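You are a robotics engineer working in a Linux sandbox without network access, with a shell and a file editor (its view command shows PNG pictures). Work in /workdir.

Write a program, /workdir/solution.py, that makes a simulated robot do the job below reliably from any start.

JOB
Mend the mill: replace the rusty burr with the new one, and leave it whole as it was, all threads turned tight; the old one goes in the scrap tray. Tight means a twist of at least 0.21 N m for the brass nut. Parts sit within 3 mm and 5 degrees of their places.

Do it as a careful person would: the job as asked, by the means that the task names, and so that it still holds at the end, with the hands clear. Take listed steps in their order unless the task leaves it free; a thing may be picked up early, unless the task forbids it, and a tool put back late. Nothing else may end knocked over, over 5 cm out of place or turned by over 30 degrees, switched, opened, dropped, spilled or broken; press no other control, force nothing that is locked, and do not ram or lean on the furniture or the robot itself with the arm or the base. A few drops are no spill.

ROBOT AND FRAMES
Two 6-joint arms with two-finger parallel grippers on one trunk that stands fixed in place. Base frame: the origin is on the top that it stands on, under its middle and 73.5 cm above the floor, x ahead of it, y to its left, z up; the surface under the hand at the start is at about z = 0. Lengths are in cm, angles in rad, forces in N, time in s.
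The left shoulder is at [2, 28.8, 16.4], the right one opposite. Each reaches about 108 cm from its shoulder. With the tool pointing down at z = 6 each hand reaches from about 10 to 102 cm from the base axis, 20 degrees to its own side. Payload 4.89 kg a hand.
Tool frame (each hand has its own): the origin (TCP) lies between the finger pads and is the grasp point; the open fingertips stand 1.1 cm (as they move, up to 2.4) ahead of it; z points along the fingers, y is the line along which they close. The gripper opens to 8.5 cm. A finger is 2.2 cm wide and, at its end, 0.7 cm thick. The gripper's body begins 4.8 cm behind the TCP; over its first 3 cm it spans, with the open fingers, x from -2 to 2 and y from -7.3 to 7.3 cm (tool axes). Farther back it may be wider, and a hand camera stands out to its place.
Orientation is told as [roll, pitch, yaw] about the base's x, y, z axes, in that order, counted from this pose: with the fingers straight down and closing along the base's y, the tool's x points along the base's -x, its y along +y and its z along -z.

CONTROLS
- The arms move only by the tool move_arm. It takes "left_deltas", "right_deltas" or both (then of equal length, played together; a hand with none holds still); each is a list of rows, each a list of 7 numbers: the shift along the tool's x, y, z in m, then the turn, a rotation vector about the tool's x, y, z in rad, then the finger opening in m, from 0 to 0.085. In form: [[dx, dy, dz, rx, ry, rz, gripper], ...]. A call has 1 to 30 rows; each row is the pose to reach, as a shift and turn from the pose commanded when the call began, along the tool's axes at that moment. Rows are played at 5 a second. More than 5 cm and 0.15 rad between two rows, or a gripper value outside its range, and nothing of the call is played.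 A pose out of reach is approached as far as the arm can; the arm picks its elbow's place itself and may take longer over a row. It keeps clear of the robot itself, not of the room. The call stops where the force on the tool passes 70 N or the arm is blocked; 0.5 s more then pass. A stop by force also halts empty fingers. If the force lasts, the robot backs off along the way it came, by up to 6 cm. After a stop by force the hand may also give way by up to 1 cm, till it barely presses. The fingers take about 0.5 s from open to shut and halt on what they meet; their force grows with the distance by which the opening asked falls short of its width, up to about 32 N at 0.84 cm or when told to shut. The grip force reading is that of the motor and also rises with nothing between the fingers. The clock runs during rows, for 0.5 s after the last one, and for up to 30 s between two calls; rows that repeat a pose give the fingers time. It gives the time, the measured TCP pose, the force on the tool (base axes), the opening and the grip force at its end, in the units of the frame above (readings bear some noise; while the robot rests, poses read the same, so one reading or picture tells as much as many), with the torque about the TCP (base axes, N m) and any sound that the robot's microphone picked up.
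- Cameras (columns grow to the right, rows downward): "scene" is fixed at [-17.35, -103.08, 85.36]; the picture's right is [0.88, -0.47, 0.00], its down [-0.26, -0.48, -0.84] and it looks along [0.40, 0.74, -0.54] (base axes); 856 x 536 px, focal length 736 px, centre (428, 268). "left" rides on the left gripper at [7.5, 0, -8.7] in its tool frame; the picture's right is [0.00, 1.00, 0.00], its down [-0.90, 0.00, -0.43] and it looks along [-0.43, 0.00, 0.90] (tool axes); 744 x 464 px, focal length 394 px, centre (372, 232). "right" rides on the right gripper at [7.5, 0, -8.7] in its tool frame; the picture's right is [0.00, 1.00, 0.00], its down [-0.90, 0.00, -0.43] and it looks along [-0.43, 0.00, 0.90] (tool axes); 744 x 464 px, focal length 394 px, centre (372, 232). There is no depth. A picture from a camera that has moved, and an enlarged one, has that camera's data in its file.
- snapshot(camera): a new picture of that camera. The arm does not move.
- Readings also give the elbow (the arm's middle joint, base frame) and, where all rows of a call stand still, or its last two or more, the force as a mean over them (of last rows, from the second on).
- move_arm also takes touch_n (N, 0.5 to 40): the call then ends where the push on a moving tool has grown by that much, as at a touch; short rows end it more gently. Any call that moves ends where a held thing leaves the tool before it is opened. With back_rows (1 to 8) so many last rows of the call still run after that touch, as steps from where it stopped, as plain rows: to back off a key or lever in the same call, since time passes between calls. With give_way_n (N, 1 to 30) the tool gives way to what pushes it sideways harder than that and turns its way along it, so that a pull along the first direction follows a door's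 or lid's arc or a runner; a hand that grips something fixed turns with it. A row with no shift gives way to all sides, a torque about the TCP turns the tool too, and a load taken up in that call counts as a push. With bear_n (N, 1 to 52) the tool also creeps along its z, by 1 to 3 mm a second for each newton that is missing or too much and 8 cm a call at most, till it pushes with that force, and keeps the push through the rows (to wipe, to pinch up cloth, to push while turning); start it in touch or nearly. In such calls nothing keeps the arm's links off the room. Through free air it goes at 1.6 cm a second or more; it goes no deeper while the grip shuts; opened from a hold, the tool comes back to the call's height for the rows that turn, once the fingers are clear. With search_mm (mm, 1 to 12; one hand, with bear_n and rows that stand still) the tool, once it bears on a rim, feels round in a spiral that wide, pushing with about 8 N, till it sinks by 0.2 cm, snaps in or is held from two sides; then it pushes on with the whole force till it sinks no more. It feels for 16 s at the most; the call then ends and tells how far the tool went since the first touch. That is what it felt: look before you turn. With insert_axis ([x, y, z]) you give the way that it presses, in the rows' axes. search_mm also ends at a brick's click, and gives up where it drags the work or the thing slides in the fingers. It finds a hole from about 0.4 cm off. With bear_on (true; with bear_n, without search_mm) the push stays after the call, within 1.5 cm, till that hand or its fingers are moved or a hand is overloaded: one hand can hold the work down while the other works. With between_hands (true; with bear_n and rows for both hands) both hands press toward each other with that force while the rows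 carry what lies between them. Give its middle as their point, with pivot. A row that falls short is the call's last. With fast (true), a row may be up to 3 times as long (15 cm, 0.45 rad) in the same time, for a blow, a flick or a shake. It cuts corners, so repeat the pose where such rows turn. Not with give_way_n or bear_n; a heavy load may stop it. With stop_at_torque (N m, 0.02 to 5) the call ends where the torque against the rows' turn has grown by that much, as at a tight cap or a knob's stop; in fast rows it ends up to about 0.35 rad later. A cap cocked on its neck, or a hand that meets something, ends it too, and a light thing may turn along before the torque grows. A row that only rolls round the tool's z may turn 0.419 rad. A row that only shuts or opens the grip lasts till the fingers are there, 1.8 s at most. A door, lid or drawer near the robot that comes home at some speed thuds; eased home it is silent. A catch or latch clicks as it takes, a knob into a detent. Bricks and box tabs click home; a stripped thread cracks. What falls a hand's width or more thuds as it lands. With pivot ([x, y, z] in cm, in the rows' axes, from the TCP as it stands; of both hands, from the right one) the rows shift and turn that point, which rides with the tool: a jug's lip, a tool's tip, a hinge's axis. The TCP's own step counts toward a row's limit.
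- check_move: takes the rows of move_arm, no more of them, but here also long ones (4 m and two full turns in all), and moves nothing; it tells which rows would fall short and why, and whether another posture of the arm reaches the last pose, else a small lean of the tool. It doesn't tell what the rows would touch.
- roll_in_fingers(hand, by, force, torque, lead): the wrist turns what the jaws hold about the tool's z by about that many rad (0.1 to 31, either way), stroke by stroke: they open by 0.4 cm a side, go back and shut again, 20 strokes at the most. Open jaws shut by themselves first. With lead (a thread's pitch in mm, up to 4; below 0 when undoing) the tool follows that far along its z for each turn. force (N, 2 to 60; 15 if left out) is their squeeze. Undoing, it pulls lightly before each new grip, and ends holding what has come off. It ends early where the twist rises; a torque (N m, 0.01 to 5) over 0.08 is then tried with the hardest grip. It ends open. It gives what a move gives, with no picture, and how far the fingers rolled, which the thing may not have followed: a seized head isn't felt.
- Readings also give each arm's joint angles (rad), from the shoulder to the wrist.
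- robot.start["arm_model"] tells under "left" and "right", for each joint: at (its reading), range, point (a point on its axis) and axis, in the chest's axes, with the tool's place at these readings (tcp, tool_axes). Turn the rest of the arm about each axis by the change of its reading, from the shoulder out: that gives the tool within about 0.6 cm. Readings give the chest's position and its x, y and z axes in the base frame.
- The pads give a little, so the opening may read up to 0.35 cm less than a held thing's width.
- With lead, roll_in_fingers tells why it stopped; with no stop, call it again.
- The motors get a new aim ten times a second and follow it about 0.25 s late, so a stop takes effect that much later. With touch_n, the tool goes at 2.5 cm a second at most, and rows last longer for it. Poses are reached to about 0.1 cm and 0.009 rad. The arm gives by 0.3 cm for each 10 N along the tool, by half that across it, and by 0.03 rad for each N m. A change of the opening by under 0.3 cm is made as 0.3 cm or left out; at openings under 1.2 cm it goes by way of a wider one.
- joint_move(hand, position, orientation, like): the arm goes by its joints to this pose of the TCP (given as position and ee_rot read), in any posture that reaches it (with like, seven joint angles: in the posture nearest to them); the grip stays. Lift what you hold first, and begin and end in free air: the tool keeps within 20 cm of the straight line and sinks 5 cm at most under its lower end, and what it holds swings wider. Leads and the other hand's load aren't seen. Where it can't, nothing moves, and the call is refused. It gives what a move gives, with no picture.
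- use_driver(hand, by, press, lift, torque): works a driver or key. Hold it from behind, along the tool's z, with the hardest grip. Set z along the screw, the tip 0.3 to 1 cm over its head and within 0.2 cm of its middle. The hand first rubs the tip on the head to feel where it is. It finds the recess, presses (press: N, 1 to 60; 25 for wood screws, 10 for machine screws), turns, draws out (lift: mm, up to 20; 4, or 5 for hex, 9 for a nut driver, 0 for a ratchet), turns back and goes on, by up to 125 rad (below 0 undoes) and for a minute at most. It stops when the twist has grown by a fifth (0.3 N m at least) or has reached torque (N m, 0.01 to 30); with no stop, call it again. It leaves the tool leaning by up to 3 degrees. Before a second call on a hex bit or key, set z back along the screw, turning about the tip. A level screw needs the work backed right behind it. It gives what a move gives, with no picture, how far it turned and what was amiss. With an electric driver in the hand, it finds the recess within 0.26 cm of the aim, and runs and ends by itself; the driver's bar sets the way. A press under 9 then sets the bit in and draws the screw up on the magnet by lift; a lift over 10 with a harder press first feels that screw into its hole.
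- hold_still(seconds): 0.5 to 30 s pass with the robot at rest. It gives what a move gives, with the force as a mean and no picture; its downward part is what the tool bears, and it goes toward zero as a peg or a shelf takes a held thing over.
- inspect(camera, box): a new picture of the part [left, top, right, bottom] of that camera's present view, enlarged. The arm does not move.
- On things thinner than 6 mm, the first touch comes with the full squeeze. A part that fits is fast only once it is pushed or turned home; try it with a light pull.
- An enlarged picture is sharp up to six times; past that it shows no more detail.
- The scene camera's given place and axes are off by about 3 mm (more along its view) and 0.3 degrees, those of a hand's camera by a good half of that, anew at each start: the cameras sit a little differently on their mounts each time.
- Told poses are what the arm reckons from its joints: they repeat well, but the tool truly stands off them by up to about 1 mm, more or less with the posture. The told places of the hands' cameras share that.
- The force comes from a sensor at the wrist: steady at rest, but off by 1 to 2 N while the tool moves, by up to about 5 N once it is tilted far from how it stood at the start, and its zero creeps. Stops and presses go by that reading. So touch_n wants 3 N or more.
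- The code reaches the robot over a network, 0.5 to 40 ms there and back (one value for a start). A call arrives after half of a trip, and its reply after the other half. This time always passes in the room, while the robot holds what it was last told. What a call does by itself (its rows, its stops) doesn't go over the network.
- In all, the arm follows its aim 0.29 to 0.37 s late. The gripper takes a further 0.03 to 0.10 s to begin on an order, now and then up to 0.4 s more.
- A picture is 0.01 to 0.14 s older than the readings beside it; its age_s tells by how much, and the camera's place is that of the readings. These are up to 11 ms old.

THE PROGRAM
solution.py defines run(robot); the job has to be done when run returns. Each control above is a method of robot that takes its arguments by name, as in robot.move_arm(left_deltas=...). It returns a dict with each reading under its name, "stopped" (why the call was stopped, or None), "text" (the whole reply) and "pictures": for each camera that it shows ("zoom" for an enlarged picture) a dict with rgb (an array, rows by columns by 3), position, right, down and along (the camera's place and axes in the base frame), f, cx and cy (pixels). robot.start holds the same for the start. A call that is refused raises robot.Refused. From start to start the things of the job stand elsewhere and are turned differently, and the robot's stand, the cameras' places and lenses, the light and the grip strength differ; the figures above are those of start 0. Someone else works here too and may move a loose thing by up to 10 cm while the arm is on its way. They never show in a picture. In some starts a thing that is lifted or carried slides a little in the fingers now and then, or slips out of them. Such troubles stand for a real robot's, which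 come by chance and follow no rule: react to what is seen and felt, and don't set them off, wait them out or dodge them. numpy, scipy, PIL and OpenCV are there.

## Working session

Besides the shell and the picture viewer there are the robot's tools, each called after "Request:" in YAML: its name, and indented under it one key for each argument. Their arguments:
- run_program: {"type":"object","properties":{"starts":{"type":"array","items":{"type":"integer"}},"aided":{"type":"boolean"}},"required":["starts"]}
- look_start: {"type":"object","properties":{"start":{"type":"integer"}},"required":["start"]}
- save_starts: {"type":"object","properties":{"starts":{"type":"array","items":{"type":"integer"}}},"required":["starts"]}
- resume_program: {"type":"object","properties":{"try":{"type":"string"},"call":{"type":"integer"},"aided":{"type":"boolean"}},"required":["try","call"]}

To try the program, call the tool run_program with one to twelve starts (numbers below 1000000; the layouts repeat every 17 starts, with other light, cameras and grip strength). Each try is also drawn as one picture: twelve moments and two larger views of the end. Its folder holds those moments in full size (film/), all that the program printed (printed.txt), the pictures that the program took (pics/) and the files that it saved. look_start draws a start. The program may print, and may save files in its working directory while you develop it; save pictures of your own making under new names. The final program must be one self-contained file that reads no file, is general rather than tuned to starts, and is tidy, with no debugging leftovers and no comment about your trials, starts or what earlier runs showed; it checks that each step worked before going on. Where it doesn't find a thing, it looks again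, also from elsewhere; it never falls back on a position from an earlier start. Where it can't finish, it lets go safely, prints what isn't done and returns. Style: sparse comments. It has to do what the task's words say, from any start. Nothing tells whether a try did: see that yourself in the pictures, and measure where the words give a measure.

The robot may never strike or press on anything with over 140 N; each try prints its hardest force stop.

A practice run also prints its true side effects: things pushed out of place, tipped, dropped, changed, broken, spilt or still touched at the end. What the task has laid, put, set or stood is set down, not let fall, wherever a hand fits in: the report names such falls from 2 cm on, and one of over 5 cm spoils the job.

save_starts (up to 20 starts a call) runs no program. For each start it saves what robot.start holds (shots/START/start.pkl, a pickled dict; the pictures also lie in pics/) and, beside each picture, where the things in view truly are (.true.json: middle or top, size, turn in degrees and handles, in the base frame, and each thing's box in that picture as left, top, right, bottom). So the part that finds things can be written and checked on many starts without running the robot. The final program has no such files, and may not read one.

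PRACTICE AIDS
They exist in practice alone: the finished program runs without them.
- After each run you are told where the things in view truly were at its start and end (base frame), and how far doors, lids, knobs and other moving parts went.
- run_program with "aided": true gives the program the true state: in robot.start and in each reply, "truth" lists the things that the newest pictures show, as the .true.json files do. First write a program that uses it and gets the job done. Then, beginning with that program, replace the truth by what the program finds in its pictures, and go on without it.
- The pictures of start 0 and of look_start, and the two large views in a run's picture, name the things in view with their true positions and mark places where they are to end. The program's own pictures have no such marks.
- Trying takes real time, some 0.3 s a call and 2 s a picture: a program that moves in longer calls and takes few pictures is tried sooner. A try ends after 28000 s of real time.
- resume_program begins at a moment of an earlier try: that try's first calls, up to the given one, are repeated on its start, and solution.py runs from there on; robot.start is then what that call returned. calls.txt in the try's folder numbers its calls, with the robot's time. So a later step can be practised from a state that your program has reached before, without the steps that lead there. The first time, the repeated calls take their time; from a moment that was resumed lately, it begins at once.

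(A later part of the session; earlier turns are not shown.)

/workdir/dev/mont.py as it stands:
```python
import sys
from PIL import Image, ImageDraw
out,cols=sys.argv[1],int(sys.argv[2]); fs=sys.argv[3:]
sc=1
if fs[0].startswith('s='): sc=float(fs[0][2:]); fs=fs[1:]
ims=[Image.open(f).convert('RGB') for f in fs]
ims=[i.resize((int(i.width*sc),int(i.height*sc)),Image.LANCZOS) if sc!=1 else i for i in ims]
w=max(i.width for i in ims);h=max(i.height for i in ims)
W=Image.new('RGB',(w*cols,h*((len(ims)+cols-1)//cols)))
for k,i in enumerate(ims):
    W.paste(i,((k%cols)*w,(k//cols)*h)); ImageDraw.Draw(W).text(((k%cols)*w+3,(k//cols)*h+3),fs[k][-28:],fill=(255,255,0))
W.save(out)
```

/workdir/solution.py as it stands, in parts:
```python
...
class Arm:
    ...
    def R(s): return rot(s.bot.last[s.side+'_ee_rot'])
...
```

```bash
cd /workdir; cat > dev/pr.sh <<'EOF'
#!/bin/bash
grep -v -e taken -e snapshot -e 'move_arm {} ' -e 'times; it has' -e ">> inspect" runs/$1/printed.txt | sed -e 's/gripper_width/w/; s/grasp_force/g/; s/position/p/; s/mean force/mf/' | cut -c1-${2:-260}
EOF
chmod +x dev/pr.sh; dev/pr.sh 004_start0 | head -12
```

```text
   time: 224.9 | p: [26.69, 7.05, 25.45] | ee_rot: [0.005, 0.005, -2.802] | force: [-0.7, -0.3, -0.9] | torque: [0.06, -0.1, -0.02] | w: 2.99 | g: 31.8
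   err mm [ 0.1 -0.3  0.6] mrad [0. 0. 0.]
   time: 226.6 | p: [26.48, 7.14, 25.67] | ee_rot: [0.014, 0.007, -2.297] | force: [-0.3, -0.6, -0.6] | torque: [0.1, -0.05, 0.0] | w: 2.99 | g: 31.4 | right hand out of reach, approached as far as the arm can: row 5 (row 5: joint 6 at its end (1 is at the sho
   err mm [ -2.2   0.4 -13.3] mrad [   15.   -12. -2297.]
   time: 228.2 | p: [12.36, 15.91, 25.5] | ee_rot: [0.012, 0.003, -2.297] | force: [-0.1, -0.2, -0.5] | torque: [0.05, -0.03, 0.01] | w: 2.99 | g: 31.5 | right hand out of reach, approached as far as the arm can: row 5 (row 5: the arm would meet the other arm;
   err mm [-176.4  279.1  -15. ] mrad [   10.   -12. -2297.]
   time: 229.1 | p: [12.4, 15.9, 25.51] | ee_rot: [0.012, 0.003, -2.297] | force: [-0.3, -0.4, -0.6] | mf: [-0.16, -0.27, -0.58] | torque: [0.08, -0.05, 0.02] | w: 2.99 | g: 32.3
   err mm [-176.   279.   -14.9] mrad [   10.   -12. -2297.]
   time: 229.9 | p: [12.4, 15.9, 25.51] | ee_rot: [0.012, 0.003, -2.297] | force: [0.0, -0.3, -0.5] | mf: [-0.15, -0.26, -0.56] | torque: [0.06, -0.02, 0.0] | w: 2.99 | g: 31.9
   err mm [-176.   279.   -14.9] mrad [   10.   -12. -2297.]
   time: 230.7 | p: [12.4, 15.9, 25.51] | ee_rot: [0.012, 0.003, -2.297] | force: [-0.1, -0.3, -0.6] | mf: [-0.16, -0.26, -0.57] | torque: [0.06, -0.04, 0.01] | w: 2.99 | g: 31.7
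   err mm [-176.   279.   -14.9] mrad [   10.   -12. -2297.]
```

```bash
cd /workdir; cat > dev/base.py <<'EOF'
import numpy as np, cv2, pickle
from scipy.spatial.transform import Rotation as Rot
R0=np.diag([-1.,1.,-1.]); Z=np.array([0,0,1.]); pi=np.pi
def rot(rpy): return Rot.from_euler('xyz',rpy).as_matrix()@R0
def orient(yaw,tilt=(0,0)): return Rot.from_euler('xyz',[tilt[0],tilt[1],yaw]).as_matrix()@R0
def wrap(a): return (a+pi)%(2*pi)-pi
def dirv(a): return np.array([np.cos(a),np.sin(a),0])
class Arm:
    def __init__(s,bot,side): s.bot=bot; s.side=side; s.grip=8.5; s.sync()
    def get(s,k): return np.array(s.bot.last[s.side+'_'+k])
    p=property(lambda s:s.get('position')); R=property(lambda s:rot(s.get('ee_rot')))
    F=property(lambda s:s.get('contact_force')); T=property(lambda s:s.get('torque')); w=property(lambda s:float(s.get('gripper_width')))
    def sync(s):
        q=s.get('joint angles'); e=s.get('ee_rot'); g=(q[0]-q[6])*(1 if s.side=='right' else -1)
        s.cp=s.p; s.yaw=g+wrap(e[2]-g); s.tilt=e[:2]
    def go(s,p=None,yaw=None,tilt=None,grip=None,step=4.0,turn=0.14,hold=0,**kw):
        if grip is not None: s.grip=grip
        tgt=np.r_[s.cp if p is None else p, s.tilt if tilt is None else tilt, s.yaw if yaw is None else yaw]
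        while True:
            cur=np.r_[s.cp,s.tilt,s.yaw]; d=tgt-cur; cR=orient(s.yaw,s.tilt)
            n=max(1,int(np.ceil(max(np.linalg.norm(d[:3])/step,(np.linalg.norm(d[3:5])+abs(d[5]))/turn))))
            m=min(n,30-hold,max(1,int(2.9/max(abs(d[5])/n,1e-6))))
            rows=[]
            for k in range(1,m+1):
                q=cur+d*k/n
                rows.append([*(cR.T@(q[:3]-s.cp)/100),*Rot.from_matrix(cR.T@orient(q[5],q[3:5])).as_rotvec(),s.grip/100])
            rows+= [rows[-1]]*hold
            o=s.bot.call('move_arm',**{s.side+'_deltas':[[float(x) for x in q] for q in rows]},**kw)
            s.cp=q[:3]; s.tilt=q[3:5]; s.yaw=q[5]
            if 'out of reach' in o['text']: raise RuntimeError(o['text'])
            if o['stopped'] or 'bear_n' in kw: s.sync()
            if s.bot.verbose: print('      err mm',np.round((s.p-s.cp)*10,1),'mrad',np.round(Rot.from_matrix(s.R@orient(s.yaw,s.tilt).T).as_rotvec()*1e3))
            if m==n or o['stopped']: return o
    def up(s,z,**kw): return s.go(np.r_[s.cp[:2],z],**kw)
    def snap(s): return s.bot.call('snapshot',camera=s.side)['pictures'][s.side]
class Bot:
    def __init__(s,robot):
        s.robot=robot; s.last=dict(robot.start); s.L=Arm(s,'left'); s.Rr=Arm(s,'right'); s.verbose=True; s.mute='left_'
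    def call(s,name,**kw):
        o=getattr(s.robot,name)(**kw); s.last.update(o)
        if s.verbose:
            print('>>',name,{k:v for k,v in kw.items() if 'deltas' not in k},'pics',list(o.get('pictures',{})))
            print('   '+' | '.join(l for l in o['text'].split('\n') if not any(x in l for x in ('chest','elbow','joint angles','joints allow',s.mute))).replace('right_','').replace('contact_',''))
        return o
def truth(o): return {t['name']:t for t in o.get('truth',[])}
def tr(b,*names,cam='scene'):
    T=truth(b.call('snapshot',camera=cam))
    for n in names:
        if n in T: print('   TRUE',n,T[n]['centre'],T[n]['yaw'],T[n]['tilt'],T[n]['foot_top_z'])
    return T
def zoom(b,side,P,half):
    A=b.L if side=='left' else b.Rr
    c=A.p+A.R@np.array([7.5,0,-8.7]); d=A.R.T@(np.array(P)-c)
    z=d@[-0.427,0,0.904]; u=372+394.3*d[1]/z; v=232+394.3*(d@[-0.904,0,-0.427])/z; h=394.3*half/z
    return b.call('inspect',camera=side,box=[int(max(0,u-h*1.6)),int(max(0,v-h)),int(min(744,u+h*1.6)),int(min(464,v+h))])['pictures']['zoom']
EOF
cat > dev/e3.py <<'EOF'
def run(robot):
    b=Bot(robot); A=b.Rr; A.grip=0
    M=np.array([26.7,7.1,0]); my=np.radians(-138)
    A.go(A.p+2.5*Z,step=1)
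    zoom(b,'right',M+22*Z,3)
    A.go(M+27*Z,0,(0,0))
    A.go([30,-12,27]); 
    for k in range(2): A.go()
    for k in range(5): A.go(A.cp+[0.03,0,0])
    for k in range(5): A.go(A.cp+[-0.03,0,0])
    for k in range(3): A.go(A.cp+[0,0.05,0],hold=3)
    A.go([28,-12,4]); A.go([28,-12,2],touch_n=4,step=0.3)
    A.go(grip=5); A.go(A.cp+6*Z); tr(b,'brass nut',cam='right')
    A.up(27); A.go(M+26*Z,0,(0,0),grip=8.5)
    zoom(b,'right',M+19*Z,3)
    A.go(M+[7.5,0,24]); zoom(b,'right',M+19*Z,2.5)
    A.go(M+[0,0,24],grip=4.5); 
    A.go(M+[0,0,24],my+np.pi); 
    A.go(M+[0,0,20],touch_n=4,step=0.3,grip=3.3)
    A.go(A.cp+0.1*Z)
    A.go(grip=0)
    A.go(A.cp+3*Z,step=0.5); tr(b,'spacer','mill crank')
    zoom(b,'right',M+21*Z,3)
    A.go(M+27*Z,0,(0,0)); A.go([21,-12,27]); A.go([21,-12,4]); A.go([21,-12,1.5],touch_n=4,step=0.3)
    A.go(grip=5); A.go(A.cp+6*Z); tr(b,'spacer',cam='right')
    A.up(27); A.go(M+26*Z,0,(0,0),grip=8.5)
    zoom(b,'right',M+19*Z,3)
    A.go(M+[7.5,0,24]); zoom(b,'right',M+18.3*Z,2.5)
    A.go(M+[0,0,26]);
    A.go(M+[0,0,26],my+np.pi); A.snap()
EOF
cat dev/base.py dev/e3.py > solution.py
```

```text
(no output)
```

Request:
resume_program:
  try: "003_start0"
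  call: 18
  aided: true

```text
start 0: the program ran to its end; ended at 288 s after 53 calls; force stops 0; side effects: none; picture: runs/005_start0/film.png
truly, at the start (base frame, cm): mill base middle [26.7, 7.1, 10.3], turned -138.0 degrees; new burr middle [41.5, -14.7, 4.9], turned 68.0 degrees; mill hopper middle [26.7, 7.1, 12.2], turned -138.0 degrees; mill crank middle [23.1, 3.9, 18.9], turned -138.0 degrees; spacer middle [26.7, 7.1, 18.8], turned -138.0 degrees; brass nut middle [26.7, 7.1, 20.1], turned -138.0 degrees; rusty burr middle [26.7, 7.1, 13.4], turned -138.0 degrees; mill scrap top [35.6, -28.1, 0.4], turned -105.0 degrees; leaflet middle [61.5, 6.7, 13.3], turned -94.0 degrees
truly, at the end (base frame, cm): mill base middle [26.7, 7.1, 10.3], turned -138.0 degrees; new burr middle [41.5, -14.7, 4.9], turned 68.0 degrees; mill hopper middle [26.7, 7.1, 12.2], turned -138.0 degrees; mill crank middle [16.3, -12.0, 2.1], turned -180.0 degrees; spacer middle [20.7, -12.2, 1.9], turned -179.0 degrees; brass nut middle [28.2, -12.0, 0.9], turned -143.0 degrees; rusty burr middle [26.7, 7.1, 13.4], turned -138.0 degrees; mill scrap top [35.6, -28.1, 0.4], turned -105.0 degrees; leaflet middle [61.5, 6.7, 13.3], turned -94.0 degrees; scrap tray middle [35.6, -28.1, 1.4], turned -105.0 degrees
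] | force: [-0.5, -0.5, -1.6] | torque: [0.07, -0.17, 0.01] | gripper_width: 3.41 | grasp_force: 29.6 | stopped in row 6 (right hand): the force on the tool changed by as much as was asked; the commanded pose now lies on the row's line, as far along as the tool got
      err mm [0. 0. 0.] mrad [0. 0. 0.]
>> move_arm {} pics []
   time: 277.6 | position: [21.03, -12.02, 3.1] | ee_rot: [0.005, 0.0, 0.0] | force: [-0.1, -0.2, 0.3] | mean force: [-0.25, -0.4, -0.15] | torque: [0.04, -0.02, 0.01] | gripper_width: 5.04 | grasp_force: 0.2
      err mm [-0.1 -0.1  0. ] mrad [ 7. -5. -0.]
>> move_arm {} pics []
   time: 278.6 | position: [20.94, -12.02, 9.13] | ee_rot: [0.007, -0.002, 0.0] | force: [-0.2, -0.3, 0.0] | torque: [0.04, -0.06, 0.01] | gripper_width: 5.04 | grasp_force: 0.1
      err mm [-1.  -0.1  0.3] mrad [ 9. -7. -0.]
>> snapshot {'camera': 'right'} pics ['right']
   taken
   TRUE spacer [20.7, -12.2, 1.9] -179.0 0 [1.4, 2.3]
>> move_arm {} pics []
   time: 280.3 | position: [20.81, -12.15, 27.0] | ee_rot: [0.007, -0.002, 0.0] | force: [-0.5, -0.2, -0.2] | torque: [0.04, -0.08, 0.01] | gripper_width: 5.04 | grasp_force: 0.1
      err mm [-2.3 -1.4  0. ] mrad [ 9. -7. -0.]
>> move_arm {} pics []
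   time: 282.8 | position: [26.56, 7.01, 26.2] | ee_rot: [0.003, -0.005, -0.002] | force: [-0.3, -0.2, 0.2] | torque: [0.04, -0.04, -0.01] | gripper_width: 8.53 | grasp_force: 0.0
      err mm [-1.4 -0.9  2. ] mrad [ 3. -5. -2.]
>> inspect {'camera': 'right', 'box': [266, 166, 480, 301]} pics ['zoom']
   3.44 times; it has an f, cx and cy of its own
>> move_arm {} pics []
   time: 284.7 | position: [34.03, 7.02, 24.18] | ee_rot: [0.003, -0.005, -0.002] | force: [-0.6, -0.6, -0.1] | torque: [0.1, -0.09, 0.01] | gripper_width: 8.53 | grasp_force: 0.0
      err mm [-1.7 -0.8  1.8] mrad [ 3. -5. -2.]
>> inspect {'camera': 'right', 'box': [254, 0, 492, 125]} pics ['zoom']
   3.13 times; it has an f, cx and cy of its own
>> move_arm {} pics []
   time: 285.8 | position: [26.52, 6.95, 26.14] | ee_rot: [0.004, -0.007, -0.002] | force: [-0.7, -0.3, -0.2] | torque: [0.06, -0.09, 0.0] | gripper_width: 8.53 | grasp_force: 0.1
      err mm [-1.8 -1.5  1.4] mrad [ 4. -7. -2.]
>> move_arm {} pics []
   time: 287.6 | position: [26.51, 6.95, 26.12] | ee_rot: [0.0, -0.01, 0.73] | force: [-0.3, -0.6, -0.2] | torque: [0.1, -0.04, 0.0] | gripper_width: 8.53 | grasp_force: 0.0
      err mm [-1.9 -1.5  1.2] mrad [ 7. -7. -3.]
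>> snapshot {'camera': 'right'} pics ['right']
   taken
```

```bash
cd /workdir; cat > dev/pr.sh <<'EOF'
#!/bin/bash
grep -v -e taken -e snapshot -e 'move_arm {} ' -e 'times; it has' -e ">> inspect" runs/$1/printed.txt | sed -e 's/gripper_width/w/; s/grasp_force/g/; s/position/p/; s/mean force/mf/; s/ee_rot/r/; s/time: //; s/torque/T/; s/force:/F:/; s/the force on the tool changed by as much as was asked.*/TOUCH/; s/: \[/[/g; s/, / /g; s/ | / /g' | awk '/^      err/{sub(/^ +/," ");printf "%s",$0;next}{printf "\n%s",$0}' | cut -c1-${2:-260}
EOF
dev/pr.sh 005_start0 | head -40; P=runs/005_start0/pics; python3 dev/mont.py pics/b.png 2 $(ls $P/*zoom.png)
```

```text
   224.9 p[26.69 7.06 25.44] r[0.005 0.005 -2.802] F[-0.8 0.0 -0.9] T[0.01 -0.13 -0.01] w: 2.99 g: 31.8 err mm [ 0.1 -0.2  0.5] mrad [-0.  0. -0.]
   229.6 p[26.67 7.05 26.71] r[-0.003 0.003 0.702] F[-0.5 -0.8 -1.1] T[0.12 -0.09 0.0] w: 2.99 g: 31.4 err mm [-0.3 -0.5  0.3] mrad [-4. -1.  6.]
   231.2 p[26.65 7.03 26.98] r[-0.005 0.002 0.005] F[-0.7 0.2 -0.8] T[-0.01 -0.1 0.01] w: 2.99 g: 31.5 err mm [-0.5 -0.7 -0.2] mrad [-5.  2.  5.]
   232.8 p[30.05 -12.01 27.02] r[-0.003 0.002 0.007] F[-0.3 0.1 -0.4] T[-0.01 -0.04 0.0] w: 2.99 g: 32.3 err mm [ 0.5 -0.1  0.2] mrad [-3.  2.  7.]
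   233.7 p[30.05 -11.99 27.02] r[-0.003 0.002 0.007] F[-0.4 0.0 -0.8] mf[-0.39 0.03 -0.77] T[0.02 -0.06 0.01] w: 2.99 g: 31.3 err mm [0.5 0.1 0.2] mrad [-3.  2.  7.]
   234.5 p[30.06 -11.99 27.02] r[-0.003 0.002 0.007] F[-0.5 0.0 -0.6] mf[-0.41 0.03 -0.76] T[0.02 -0.07 0.01] w: 2.99 g: 32.2 err mm [0.6 0.1 0.2] mrad [-3.  2.  7.]
   235.3 p[30.05 -11.99 27.02] r[-0.003 0.002 0.007] F[-0.5 0.0 -0.7] T[0.01 -0.07 0.01] w: 2.99 g: 32.0 err mm [0.2 0.1 0.2] mrad [-3.  2.  7.]
   236.2 p[30.13 -12.02 27.06] r[-0.003 0.002 0.007] F[-0.3 -0.1 -0.7] T[0.01 -0.04 0.0] w: 2.99 g: 30.9 err mm [ 0.7 -0.2  0.6] mrad [-3.  2.  7.]
   237.0 p[30.13 -12.01 27.06] r[-0.003 0.002 0.007] F[-0.2 -0.1 -0.8] T[0.03 -0.03 0.0] w: 2.99 g: 31.7 err mm [ 0.4 -0.1  0.6] mrad [-3.  2.  7.]
   237.9 p[30.13 -12.02 27.06] r[-0.003 0.002 0.007] F[-0.2 -0.2 -0.6] T[0.03 -0.04 0.0] w: 2.99 g: 32.3 err mm [ 0.1 -0.2  0.6] mrad [-3.  2.  7.]
   238.7 p[30.24 -12.05 27.04] r[-0.003 0.002 0.007] F[0.0 -0.1 -0.7] T[0.02 0.01 -0.01] w: 2.99 g: 32.4 err mm [ 0.9 -0.5  0.4] mrad [-3.  2.  7.]
   239.5 p[30.24 -12.05 27.04] r[-0.003 0.002 0.007] F[-0.2 -0.1 -0.6] T[0.04 -0.02 -0.01] w: 2.99 g: 31.6 err mm [ 1.2 -0.5  0.4] mrad [-3.  2.  7.]
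   240.4 p[30.13 -12.0 27.03] r[-0.003 0.002 0.007] F[0.1 -0.2 -0.7] T[0.05 0.01 0.0] w: 2.99 g: 32.0 err mm [0.4 0.  0.3] mrad [-3.  2.  7.]
   241.2 p[30.14 -12.0 27.04] r[-0.003 0.002 0.007] F[-0.1 -0.2 -0.7] T[0.03 -0.02 0.0] w: 2.99 g: 32.1 err mm [0.8 0.  0.4] mrad [-3.  2.  7.]
   242.1 p[30.14 -12.0 27.04] r[-0.003 0.002 0.007] F[0.2 -0.2 -0.6] T[0.03 0.02 -0.01] w: 2.99 g: 32.0 err mm [1.1 0.  0.4] mrad [-3.  2.  7.]
   242.9 p[30.14 -12.0 27.04] r[-0.003 0.002 0.007] F[0.0 -0.2 -0.7] T[0.05 0.01 0.0] w: 2.99 g: 31.8 err mm [1.4 0.  0.4] mrad [-3.  2.  7.]
   244.3 p[30.05 -11.97 26.99] r[-0.003 0.002 0.007] F[-0.1 -0.3 -1.0] mf[-0.1 -0.23 -0.89] T[0.06 -0.01 0.02] w: 2.99 g: 31.9 err mm [ 0.5 -0.2 -0.1] mrad [-3.  2.  7.]
   245.8 p[30.1 -11.87 27.07] r[-0.003 0.002 0.007] F[-0.4 -0.5 -0.8] mf[-0.32 -0.43 -0.75] T[0.08 -0.06 0.01] w: 2.99 g: 31.7 err mm [1.  0.3 0.7] mrad [-3.  2.  7.]
   247.2 p[30.1 -11.87 27.07] r[-0.003 0.002 0.007] F[-0.4 -0.4 -0.8] mf[-0.4 -0.45 -0.76] T[0.08 -0.06 0.01] w: 2.99 g: 31.6 err mm [ 1.  -0.2  0.7] mrad [-3.  2.  7.]
   249.0 p[28.11 -12.05 4.06] r[-0.003 0.002 0.007] F[-0.2 -0.3 0.0] T[0.06 -0.02 0.02] w: 2.99 g: 32.4 err mm [ 1.1 -0.5  0.6] mrad [-3.  2.  7.]
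>> move_arm {'touch_n': 4} pics []
   251.2 p[28.09 -12.02 2.43] r[-0.003 0.002 0.007] F[-0.4 0.1 0.5] T[-0.03 -0.06 0.02] w: 2.99 g: 31.2 stopped in row 7 (right hand): TOUCH err mm [0. 0. 0.] mrad [-0. -0.  0.]
   252.2 p[28.08 -12.02 2.42] r[-0.003 0.002 0.007] F[-0.5 0.1 -0.1] mf[-0.32 0.1 -0.02] T[-0.01 -0.08 0.01] w: 5.04 g: 0.1 err mm [-0.1  0.  -0.1] mrad [-0. -0.  0.]
   253.3 p[28.03 -12.03 8.48] r[-0.002 0.0 0.007] F[-0.2 -0.4 -0.3] T[0.05 -0.04 0.0] w: 5.04 g: 0.1 err mm [-0.6 -0.1  0.5] mrad [ 1. -2. -0.]
   TRUE brass nut [28.2 -12.0 0.9] -143.0 0 [0.0 1.7]
   255.0 p[28.01 -12.08 27.01] r[-0.002 0.0 0.007] F[-0.5 -0.4 -0.3] T[0.05 -0.06 0.01] w: 5.04 g: 0.2 err mm [-0.8 -0.6  0.1] mrad [ 1. -2. -0.]
   256.6 p[26.68 7.07 26.03] r[-0.002 0.002 -0.003] F[-0.2 -0.3 0.1] T[0.07 -0.06 0.01] w: 8.53 g: 0.1 err mm [-0.2 -0.3  0.3] mrad [-2.  2. -3.]
   257.7 p[34.25 7.01 23.98] r[0.001 0.005 -0.002] F[-0.2 -0.3 -0.1] T[0.03 -0.04 0.01] w: 8.53 g: 0.0 err mm [ 0.5 -0.9 -0.2] mrad [ 1.  5. -2.]
   258.8 p[26.66 7.04 24.07] r[0.004 -0.004 -0.003] F[-0.2 0.0 -0.2] T[0.03 -0.04 0.01] w: 4.52 g: 0.1 err mm [-0.4 -0.6  0.7] mrad [ 4. -4. -3.]
   260.6 p[26.68 7.04 24.05] r[0.0 -0.003 0.728] F[-0.1 -0.2 0.3] T[0.05 -0.02 0.01] w: 4.52 g: 0.0 err mm [-0.2 -0.6  0.5] mrad [ 2. -2. -5.]
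>> move_arm {'touch_n': 4} pics []
   264.1 p[26.69 7.07 20.08] r[-0.002 -0.005 0.728] F[0.1 -0.1 2.0] T[0.06 -0.06 0.02] w: 3.41 g: 1.5 err mm [-0.1 -0.3  0.8] mrad [ 2. -5. -5.]
   264.9 p[26.69 7.07 20.07] r[-0.002 -0.005 0.728] F[-0.3 -0.2 0.6] T[0.04 -0.11 0.02] w: 3.41 g: 2.1 err mm [-0.1 -0.3 -0.3] mrad [ 2. -5. -5.]
   266.8 p[26.69 7.07 20.08] r[-0.002 -0.005 0.728] F[-0.5 -0.6 0.0] mf[-0.28 -0.18 0.12] T[0.09 -0.12 0.02] w: 3.41 g: 31.0 err mm [-0.1 -0.3 -0.2] mrad [ 2. -5. -5.]
   269.5 p[26.65 7.04 23.15] r[-0.002 -0.007 0.728] F[0.0 -0.4 -1.8] T[0.12 -0.07 0.0] w: 3.41 g: 30.3 err mm [-0.5 -0.6  0.5] mrad [ 3. -7. -5.]
   TRUE spacer [26.6 7.0 21.9] -138.0 5 [21.4 22.5]
   TRUE mill crank [23.0 3.8 21.8] -138.0 5 [19.1 24.4]
   271.4 p[26.72 7.01 27.0] r[-0.002 -0.003 -0.002] F[-0.1 -0.4 -1.4] T[0.06 -0.1 0.0] w: 3.41 g: 30.0 err mm [ 0.2 -0.9  0. ] mrad [-2. -3. -2.]
   273.0 p[20.9 -12.12 26.98] r[0.0 -0.003 0.0] F[-0.2 0.1 -1.7] T[-0.01 -0.08 0.02] w: 3.41 g: 30.9 err mm [-1.  -1.2 -0.2] mrad [ 0. -3.  0.]
```

View /workdir/pics/b.png

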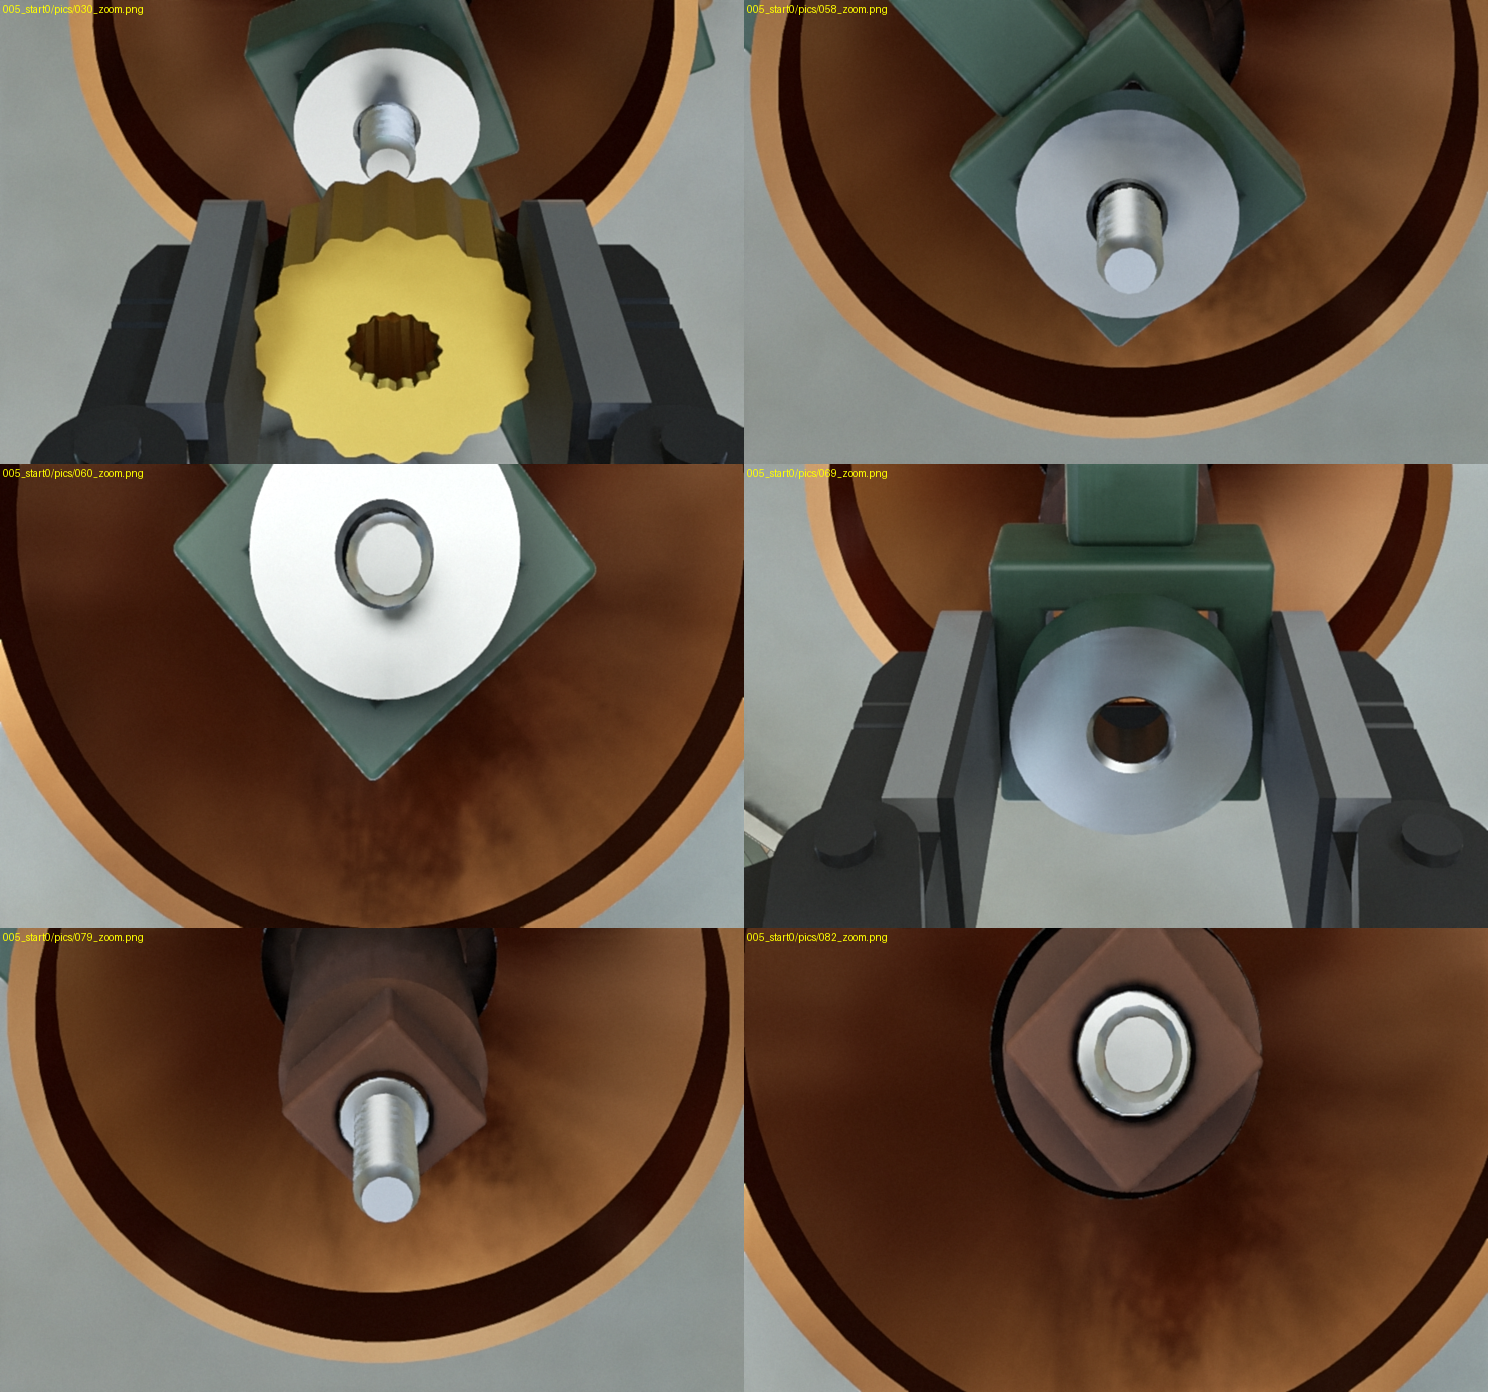

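```bash
cd /workdir; python3 - <<'EOF'
s=open('dev/base.py').read()
s=s.replace("""            if o['stopped'] or 'bear_n' in kw: s.sync()""","""            if o['stopped'] and 'on the row' in o['text'] and 'bear_n' not in kw and d[:3]@d[:3]>1e-6:
                q=cur+d*((s.p-cur[:3])@d[:3])/(d[:3]@d[:3]); s.cp=q[:3]; s.tilt=q[3:5]; s.yaw=q[5]
            elif o['stopped'] or 'bear_n' in kw: s.sync()""")
open('dev/base.py','w').write(s)
EOF
cat > dev/e4.py <<'EOF'
def run(robot):
    b=Bot(robot); A=b.Rr; A.grip=8.5
    M=np.array([26.7,7.1,0]); my=np.radians(-138)
    y=my+pi
    A.go(M+28*Z,y,(0,0)); zoom(b,'right',M+15*Z,6)
    # wall pinch, tool y radial
    G=M+4.85*dirv(y-pi/2)
    A.go(G+24*Z,grip=2.5); A.go(G+19*Z); A.go(G+15*Z,touch_n=4,step=0.3); A.up(A.cp[2]+0.2)
    A.snap()
    A.go(grip=0); tr(b,'mill hopper'); A.snap()
    A.up(A.cp[2]+2,step=0.5); tr(b,'mill hopper'); b.call('hold_still',seconds=1)
    A.up(32,step=2); A.snap(); tr(b,'mill hopper')
    A.go([42,-4,32]); A.up(11); A.up(7,touch_n=4,step=0.3); A.go(grip=2.5); A.up(20); 
    T=tr(b,'mill hopper',cam='right'); H=np.array(T['mill hopper']['centre'])*[1,1,0]
    A.go(H+22*Z,grip=8.5); zoom(b,'right',H+4*Z,7)
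    A.go(H+[0,0,22],y+pi/2); A.go(H+22*Z+7.5*dirv(y+pi/2)); zoom(b,'right',H+4*Z,7)
    A.go(H+30*Z); A.go(M+28*Z); zoom(b,'right',M+12*Z,7)
    A.go(M+28*Z,y); A.go(M+22*Z,grip=4.5); A.go(M+18.5*Z,step=1,touch_n=5)
    A.go(grip=0); A.snap(); A.up(32,step=2); tr(b,'rusty burr'); b.call('hold_still',seconds=1); zoom(b,'right',A.p-4*Z,5)
    A.go([35.6,-28.1,32]); A.up(13); A.up(9,touch_n=4,step=0.3); A.go(grip=4.5); A.up(32); tr(b,'rusty burr')
    A.go(M+26*Z,y+pi/2,grip=8.5); zoom(b,'right',M+12*Z,7)
    A.go(M+26*Z+7.5*dirv(y+pi/2)); zoom(b,'right',M+9*Z,7)
    A.go(M+28*Z-8*dirv(y+pi/2),tilt=(0,-0.7));  A.go(M+19*Z-8*dirv(y+pi/2)); zoom(b,'right',M+14*Z,8); zoom(b,'right',M+19.5*Z,2.5);  zoom(b,'right',M+9*Z+5*dirv(my),2.5)
    A.go(M+28*Z-8*dirv(y+pi/2)); A.go(tilt=(0,0))
EOF
cat dev/base.py dev/e4.py > solution.py
```

```text
(no output)
```

Request:
resume_program:
  try: "005_start0"
  call: 53
  aided: true

```text
start 0: the program ran to its end; ended at 331 s after 56 calls; force stops 0; side effects: none; picture: runs/006_start0/film.png
truly, at the start (base frame, cm): mill base middle [26.7, 7.1, 10.3], turned -138.0 degrees; new burr middle [41.5, -14.7, 4.9], turned 68.0 degrees; mill hopper middle [26.7, 7.1, 12.2], turned -138.0 degrees; mill crank middle [23.1, 3.9, 18.9], turned -138.0 degrees; spacer middle [26.7, 7.1, 18.8], turned -138.0 degrees; brass nut middle [26.7, 7.1, 20.1], turned -138.0 degrees; rusty burr middle [26.7, 7.1, 13.4], turned -138.0 degrees; mill scrap top [35.6, -28.1, 0.4], turned -105.0 degrees; leaflet middle [61.5, 6.7, 13.3], turned -94.0 degrees
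truly, at the end (base frame, cm): mill base middle [26.7, 7.0, 10.3], turned -129.0 degrees; new burr middle [41.5, -14.7, 4.9], turned 68.0 degrees; mill hopper middle [26.8, 7.0, 12.2], turned -129.0 degrees; mill crank middle [22.5, 4.6, 18.7], turned -150.0 degrees; spacer middle [40.7, 19.4, 0.5], turned -4.0 degrees; brass nut middle [28.2, -12.0, 0.9], turned -144.0 degrees; rusty burr middle [26.8, 7.0, 13.4], turned -150.0 degrees; mill scrap top [35.6, -28.1, 0.4], turned -105.0 degrees; leaflet middle [61.5, 6.7, 13.3], turned -94.0 degrees; scrap tray middle [35.6, -28.1, 1.4], turned -105.0 degrees
 mrad [ 0.  3. -2.]
>> move_arm {} pics []
   time: 320.2 | position: [35.51, -28.1, 31.95] | ee_rot: [-0.003, 0.0, 0.733] | force: [-0.4, -0.4, -0.3] | torque: [0.07, -0.05, 0.01] | gripper_width: 4.52 | grasp_force: 0.1
      err mm [-0.9  0.  -0.5] mrad [ 1.  1. -2.]
>> snapshot {'camera': 'scene'} pics ['scene']
   taken
   TRUE rusty burr [26.8, 7.0, 13.4] -150.0 0 [8.5, 18.3]
>> move_arm {} pics []
   time: 323.4 | position: [26.64, 7.18, 26.0] | ee_rot: [-0.002, -0.002, 2.307] | force: [-0.2, -0.6, 0.2] | torque: [0.1, -0.07, -0.01] | gripper_width: 8.53 | grasp_force: 0.0
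      err mm [-0.6  0.8  0. ] mrad [0. 3. 3.]
>> inspect {'camera': 'right', 'box': [186, 64, 559, 298]} pics ['zoom']
   1.98 times; it has an f, cx and cy of its own
>> move_arm {} pics []
   time: 324.5 | position: [21.64, 12.68, 26.02] | ee_rot: [-0.005, 0.005, 2.302] | force: [-0.3, -0.3, 0.1] | torque: [0.07, -0.06, 0.0] | gripper_width: 8.53 | grasp_force: 0.1
      err mm [-0.4  0.1  0.2] mrad [-3. -4. -2.]
>> inspect {'camera': 'right', 'box': [183, 0, 562, 165]} pics ['zoom']
   1.96 times; it has an f, cx and cy of its own
>> move_arm {} pics []
   time: 326.4 | position: [32.08, 1.15, 28.04] | ee_rot: [-0.007, -0.705, 2.302] | force: [-0.8, -2.1, -1.3] | torque: [0.32, -0.01, -0.22] | gripper_width: 8.53 | grasp_force: 0.0
      err mm [ 0.3 -0.   0.4] mrad [ 7. -1. -6.]
>> move_arm {} pics []
   time: 327.6 | position: [32.04, 1.18, 18.99] | ee_rot: [-0.002, -0.703, 2.302] | force: [-0.1, -2.5, -1.4] | torque: [0.38, 0.07, -0.17] | gripper_width: 8.53 | grasp_force: 0.1
      err mm [-0.1  0.3 -0.1] mrad [ 3.  1. -3.]
>> inspect {'camera': 'right', 'box': [125, 112, 620, 421]} pics ['zoom']
   1.50 times; it has an f, cx and cy of its own
>> inspect {'camera': 'right', 'box': [285, 326, 459, 435]} pics ['zoom']
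   4.26 times; it has an f, cx and cy of its own
>> inspect {'camera': 'right', 'box': [390, 140, 530, 227]} pics ['zoom']
   5.31 times; it has an f, cx and cy of its own
>> move_arm {} pics []
   time: 329.0 | position: [32.02, 1.15, 27.96] | ee_rot: [-0.004, -0.7, 2.301] | force: [-0.5, -2.5, -1.9] | torque: [0.41, 0.07, -0.23] | gripper_width: 8.53 | grasp_force: 0.0
      err mm [-0.3 -0.  -0.4] mrad [ 2. -2. -5.]
>> move_arm {} pics []
   time: 330.6 | position: [32.08, 1.21, 28.01] | ee_rot: [-0.003, 0.0, 2.304] | force: [-0.4, -0.4, -0.1] | torque: [0.09, -0.08, 0.0] | gripper_width: 8.53 | grasp_force: 0.0
      err mm [0.3 0.6 0.1] mrad [ 2. -2.  0.]
```

```bash
cd /workdir; sed -n '53p' runs/005_start0/calls.txt; tail -2 runs/005_start0/calls.txt
```

```text
53 266.8 s move_arm
70 287.6 s move_arm
71 287.7 s snapshot
```

Request:
resume_program:
  try: "005_start0"
  call: 71
  aided: true

```text
start 0: the program ran to its end; ended at 349 s after 56 calls; force stops 0; side effects: none; picture: runs/007_start0/film.png
truly, at the start (base frame, cm): mill base middle [26.7, 7.1, 10.3], turned -138.0 degrees; new burr middle [41.5, -14.7, 4.9], turned 68.0 degrees; mill hopper middle [26.7, 7.1, 12.2], turned -138.0 degrees; mill crank middle [23.1, 3.9, 18.9], turned -138.0 degrees; spacer middle [26.7, 7.1, 18.8], turned -138.0 degrees; brass nut middle [26.7, 7.1, 20.1], turned -138.0 degrees; rusty burr middle [26.7, 7.1, 13.4], turned -138.0 degrees; mill scrap top [35.6, -28.1, 0.4], turned -105.0 degrees; leaflet middle [61.5, 6.7, 13.3], turned -94.0 degrees
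truly, at the end (base frame, cm): mill base middle [26.7, 7.1, 10.3], turned -138.0 degrees; new burr middle [41.5, -14.7, 4.9], turned 68.0 degrees; mill hopper middle [38.5, 0.0, 3.7], turned -141.0 degrees; mill crank middle [16.3, -12.0, 2.1], turned 180.0 degrees; spacer middle [20.6, -12.2, 1.9], turned -178.0 degrees; brass nut middle [28.2, -12.0, 0.9], turned -144.0 degrees; rusty burr middle [35.5, -28.2, 5.3], turned -138.0 degrees; mill scrap top [35.6, -28.1, 0.4], turned -105.0 degrees; leaflet middle [61.5, 6.7, 13.3], turned -94.0 degrees; scrap tray middle [35.6, -28.1, 1.4], turned -105.0 degrees
 mrad [ 3. -0. -2.]
>> move_arm {} pics []
   time: 338.7 | position: [35.46, -28.15, 32.01] | ee_rot: [0.002, -0.003, 0.731] | force: [0.1, -0.2, -0.4] | torque: [0.04, 0.0, 0.0] | gripper_width: 4.52 | grasp_force: 0.1
      err mm [-1.4 -0.5  0.1] mrad [ 3. -1. -2.]
>> snapshot {'camera': 'scene'} pics ['scene']
   taken
   TRUE rusty burr [35.5, -28.2, 5.3] -138.0 0 [0.4, 10.2]
>> move_arm {} pics []
   time: 341.9 | position: [26.69, 7.09, 26.05] | ee_rot: [-0.002, 0.002, 2.306] | force: [-0.6, -0.6, -0.1] | torque: [0.11, -0.1, 0.0] | gripper_width: 8.53 | grasp_force: 0.1
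      err mm [-0.1 -0.1  0.5] mrad [-0. -3.  2.]
>> inspect {'camera': 'right', 'box': [186, 67, 557, 299]} pics ['zoom']
   2.00 times; it has an f, cx and cy of its own
>> move_arm {} pics []
   time: 343.0 | position: [21.67, 12.74, 26.05] | ee_rot: [-0.002, 0.004, 2.302] | force: [0.1, -0.1, -0.3] | torque: [0.05, 0.0, 0.0] | gripper_width: 8.53 | grasp_force: 0.2
      err mm [-0.1  0.7  0.5] mrad [-2. -4. -2.]
>> inspect {'camera': 'right', 'box': [183, 0, 562, 164]} pics ['zoom']
   1.96 times; it has an f, cx and cy of its own
>> move_arm {} pics []
   time: 344.7 | position: [32.09, 1.17, 28.09] | ee_rot: [-0.009, -0.702, 2.302] | force: [-0.4, -2.7, -1.5] | torque: [0.41, 0.06, -0.2] | gripper_width: 8.53 | grasp_force: 0.1
      err mm [0.4 0.2 0.9] mrad [ 6. -4. -8.]
>> move_arm {} pics []
   time: 345.9 | position: [32.04, 1.13, 19.03] | ee_rot: [-0.003, -0.701, 2.3] | force: [-0.3, -3.0, -0.9] | torque: [0.39, 0.03, -0.19] | gripper_width: 8.48 | grasp_force: 0.1
      err mm [-0.1 -0.2  0.3] mrad [ 2. -1. -6.]
>> inspect {'camera': 'right', 'box': [125, 112, 619, 421]} pics ['zoom']
   1.50 times; it has an f, cx and cy of its own
>> inspect {'camera': 'right', 'box': [285, 325, 459, 434]} pics ['zoom']
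   4.26 times; it has an f, cx and cy of its own
>> inspect {'camera': 'right', 'box': [390, 140, 530, 227]} pics ['zoom']
   5.31 times; it has an f, cx and cy of its own
>> move_arm {} pics []
   time: 347.3 | position: [32.03, 1.09, 28.12] | ee_rot: [-0.005, -0.698, 2.298] | force: [-0.2, -2.5, -1.5] | torque: [0.39, 0.06, -0.18] | gripper_width: 8.53 | grasp_force: 0.2
      err mm [-0.2 -0.6  1.2] mrad [ 1. -4. -9.]
>> move_arm {} pics []
   time: 348.9 | position: [32.02, 1.13, 28.01] | ee_rot: [-0.005, -0.002, 2.301] | force: [-0.3, -0.4, 0.3] | torque: [0.06, -0.05, 0.0] | gripper_width: 8.48 | grasp_force: 0.1
      err mm [-0.3 -0.2  0.1] mrad [ 5. -2. -3.]
```

```bash
cd /workdir; dev/pr.sh 007_start0 200 | sed -n 4,36p | sed 's/err mm.*//'; P=runs/007_start0/pics; ls $P | grep -e zoom.png -e right.png | tr '\n' ' '; python3 dev/mont.py pics/b.png 3 s=0.8 $(ls $P/*zoom.png) $(ls $P/*right.png | tail -5 | sed -n '2,3p')
```

```text
   290.6 p[29.93 3.48 18.95] r[-0.002 -0.004 0.732] F[-0.4 -0.1 0.2] T[0.04 -0.06 0.01] w: 2.52 g: 0.1 
>> move_arm {'touch_n': 4} pics []
   293.3 p[29.95 3.54 16.59] r[0.0 -0.004 0.732] F[0.2 -0.4 0.7] T[0.08 0.0 0.02] w: 2.52 g: 0.1 stopped in row 11 (right hand): TOUCH 
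   294.2 p[29.94 3.53 16.79] r[-0.002 -0.005 0.732] F[-0.1 -0.6 -0.3] T[0.06 -0.04 0.03] w: 2.52 g: 0.1 
   295.2 p[30.19 3.31 16.96] r[-0.016 -0.005 0.74] F[5.9 -9.0 3.8] mf[4.34 -6.77 2.79] T[-0.21 -0.23 0.3] w: 0.57 g: 31.5 
   TRUE mill hopper [26.6 7.2 12.3] -138.0 1 [8.4 16.1]
   296.8 p[29.97 3.54 18.69] r[-0.007 -0.003 0.731] F[-0.2 -0.3 -3.8] T[-0.09 -0.17 -0.01] w: 0.57 g: 31.4 
   TRUE mill hopper [26.5 7.5 14.0] -139.0 2 [10.1 17.9]
>> hold_still {'seconds': 1} pics []
   298.4 p[29.97 3.53 18.68] r[-0.009 -0.003 0.731] F[-0.1 -0.1 -3.9] mf[-0.12 -0.17 -3.92] T[-0.12 -0.15 -0.01] w: 0.57 g: 30.9
   300.5 p[29.92 3.43 31.98] r[-0.007 -0.003 0.731] F[-0.8 -0.8 -4.0] T[-0.03 -0.24 0.0] w: 0.57 g: 31.1 
   TRUE mill hopper [26.4 7.3 27.0] -141.0 1 [23.2 30.9]
   302.2 p[41.99 -4.11 32.03] r[-0.005 -0.002 0.731] F[-0.2 0.1 -3.7] T[-0.15 -0.17 0.0] w: 0.57 g: 30.9 
   304.0 p[42.0 -4.07 11.0] r[0.002 -0.005 0.73] F[-0.5 -0.2 -3.2] T[-0.1 -0.22 0.03] w: 0.57 g: 30.6 
>> move_arm {'touch_n': 4} pics []
   306.8 p[42.08 -3.99 8.53] r[0.005 -0.005 0.73] F[0.2 -0.4 -1.7] T[-0.01 -0.11 0.01] w: 0.57 g: 30.9 stopped in row 11 (right hand): TOUCH 
   307.9 p[42.08 -4.0 8.52] r[0.005 -0.005 0.73] F[-0.2 -0.4 0.3] mf[-0.13 -0.4 -0.08] T[0.07 -0.03 0.02] w: 2.47 g: 0.1 
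   309.2 p[41.98 -4.02 19.95] r[0.002 0.0 0.73] F[-0.1 -0.3 0.2] T[0.04 -0.02 -0.01] w: 2.47 g: 0.0 
   TRUE mill hopper [38.5 0.0 3.7] -141.0 0 [0.0 7.4]
   310.9 p[38.54 0.01 21.96] r[0.002 0.0 0.73] F[-0.3 0.0 0.1] T[0.0 -0.06 0.0] w: 8.53 g: 0.1 
   314.0 p[38.56 0.02 21.94] r[-0.002 -0.003 2.301] F[-0.1 -0.6 0.0] T[0.1 -0.02 0.01] w: 8.53 g: 0.0 
   315.1 p[33.49 5.59 21.94] r[0.0 0.002 2.297] F[-0.3 -0.4 -0.1] T[0.08 -0.05 0.0] w: 8.53 g: 0.0 
   316.3 p[38.49 -0.07 29.98] r[-0.002 -0.005 2.299] F[-0.7 -0.2 0.0] T[0.01 -0.1 0.0] w: 8.53 g: 0.0 
   317.8 p[26.7 7.12 28.0] r[-0.002 0.0 2.297] F[-0.1 -0.1 -0.1] T[0.03 -0.02 0.02] w: 8.53 g: 0.1 
   320.9 p[26.72 7.11 27.98] r[0.0 0.0 0.731] F[-0.2 -0.3 -0.1] T[0.05 -0.04 0.0] w: 8.53 g: 0.0 
   321.9 p[26.74 7.14 21.98] r[0.0 0.0 0.731] F[-0.2 -0.1 0.4] T[0.03 -0.03 0.03] w: 4.52 g: 0.1 
>> move_arm {'touch_n': 5} pics []
   323.9 p[26.73 7.13 18.48] r[0.0 0.0 0.731] F[-0.1 -0.1 0.1] T[0.02 -0.04 0.02] w: 4.52 g: 0.1 
   325.0 p[26.7 7.12 18.5] r[0.002 0.0 0.731] F[-1.6 -1.1 1.0] mf[-1.19 -0.84 0.92] T[0.08 0.01 0.02] w: 2.91 g: 32.2 
   327.1 p[26.66 7.05 32.02] r[0.0 0.0 0.731] F[-0.2 0.0 -4.4] T[0.02 -0.04 -0.01] w: 2.91 g: 31.9 
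   TRUE rusty burr [26.6 7.0 26.9] -138.0 0 [22.0 31.8]
>> hold_still {'seconds': 1} pics []
   328.6 p[26.67 7.06 31.99] r[0.0 0.0 0.731] F[-0.5 0.1 -4.7] mf[-0.26 -0.07 -4.53] T[-0.01 -0.07 0.0] w: 2.91 g: 31.7
088_right.png 090_zoom.png 095_right.png 098_right.png 103_right.png 110_right.png 112_zoom.png 115_zoom.png 119_zoom.png 124_right.png 128_zoom.png 136_zoom.png 138_zoom.png 141_zoom.png 142_zoom.png 143_zoom.png 
```

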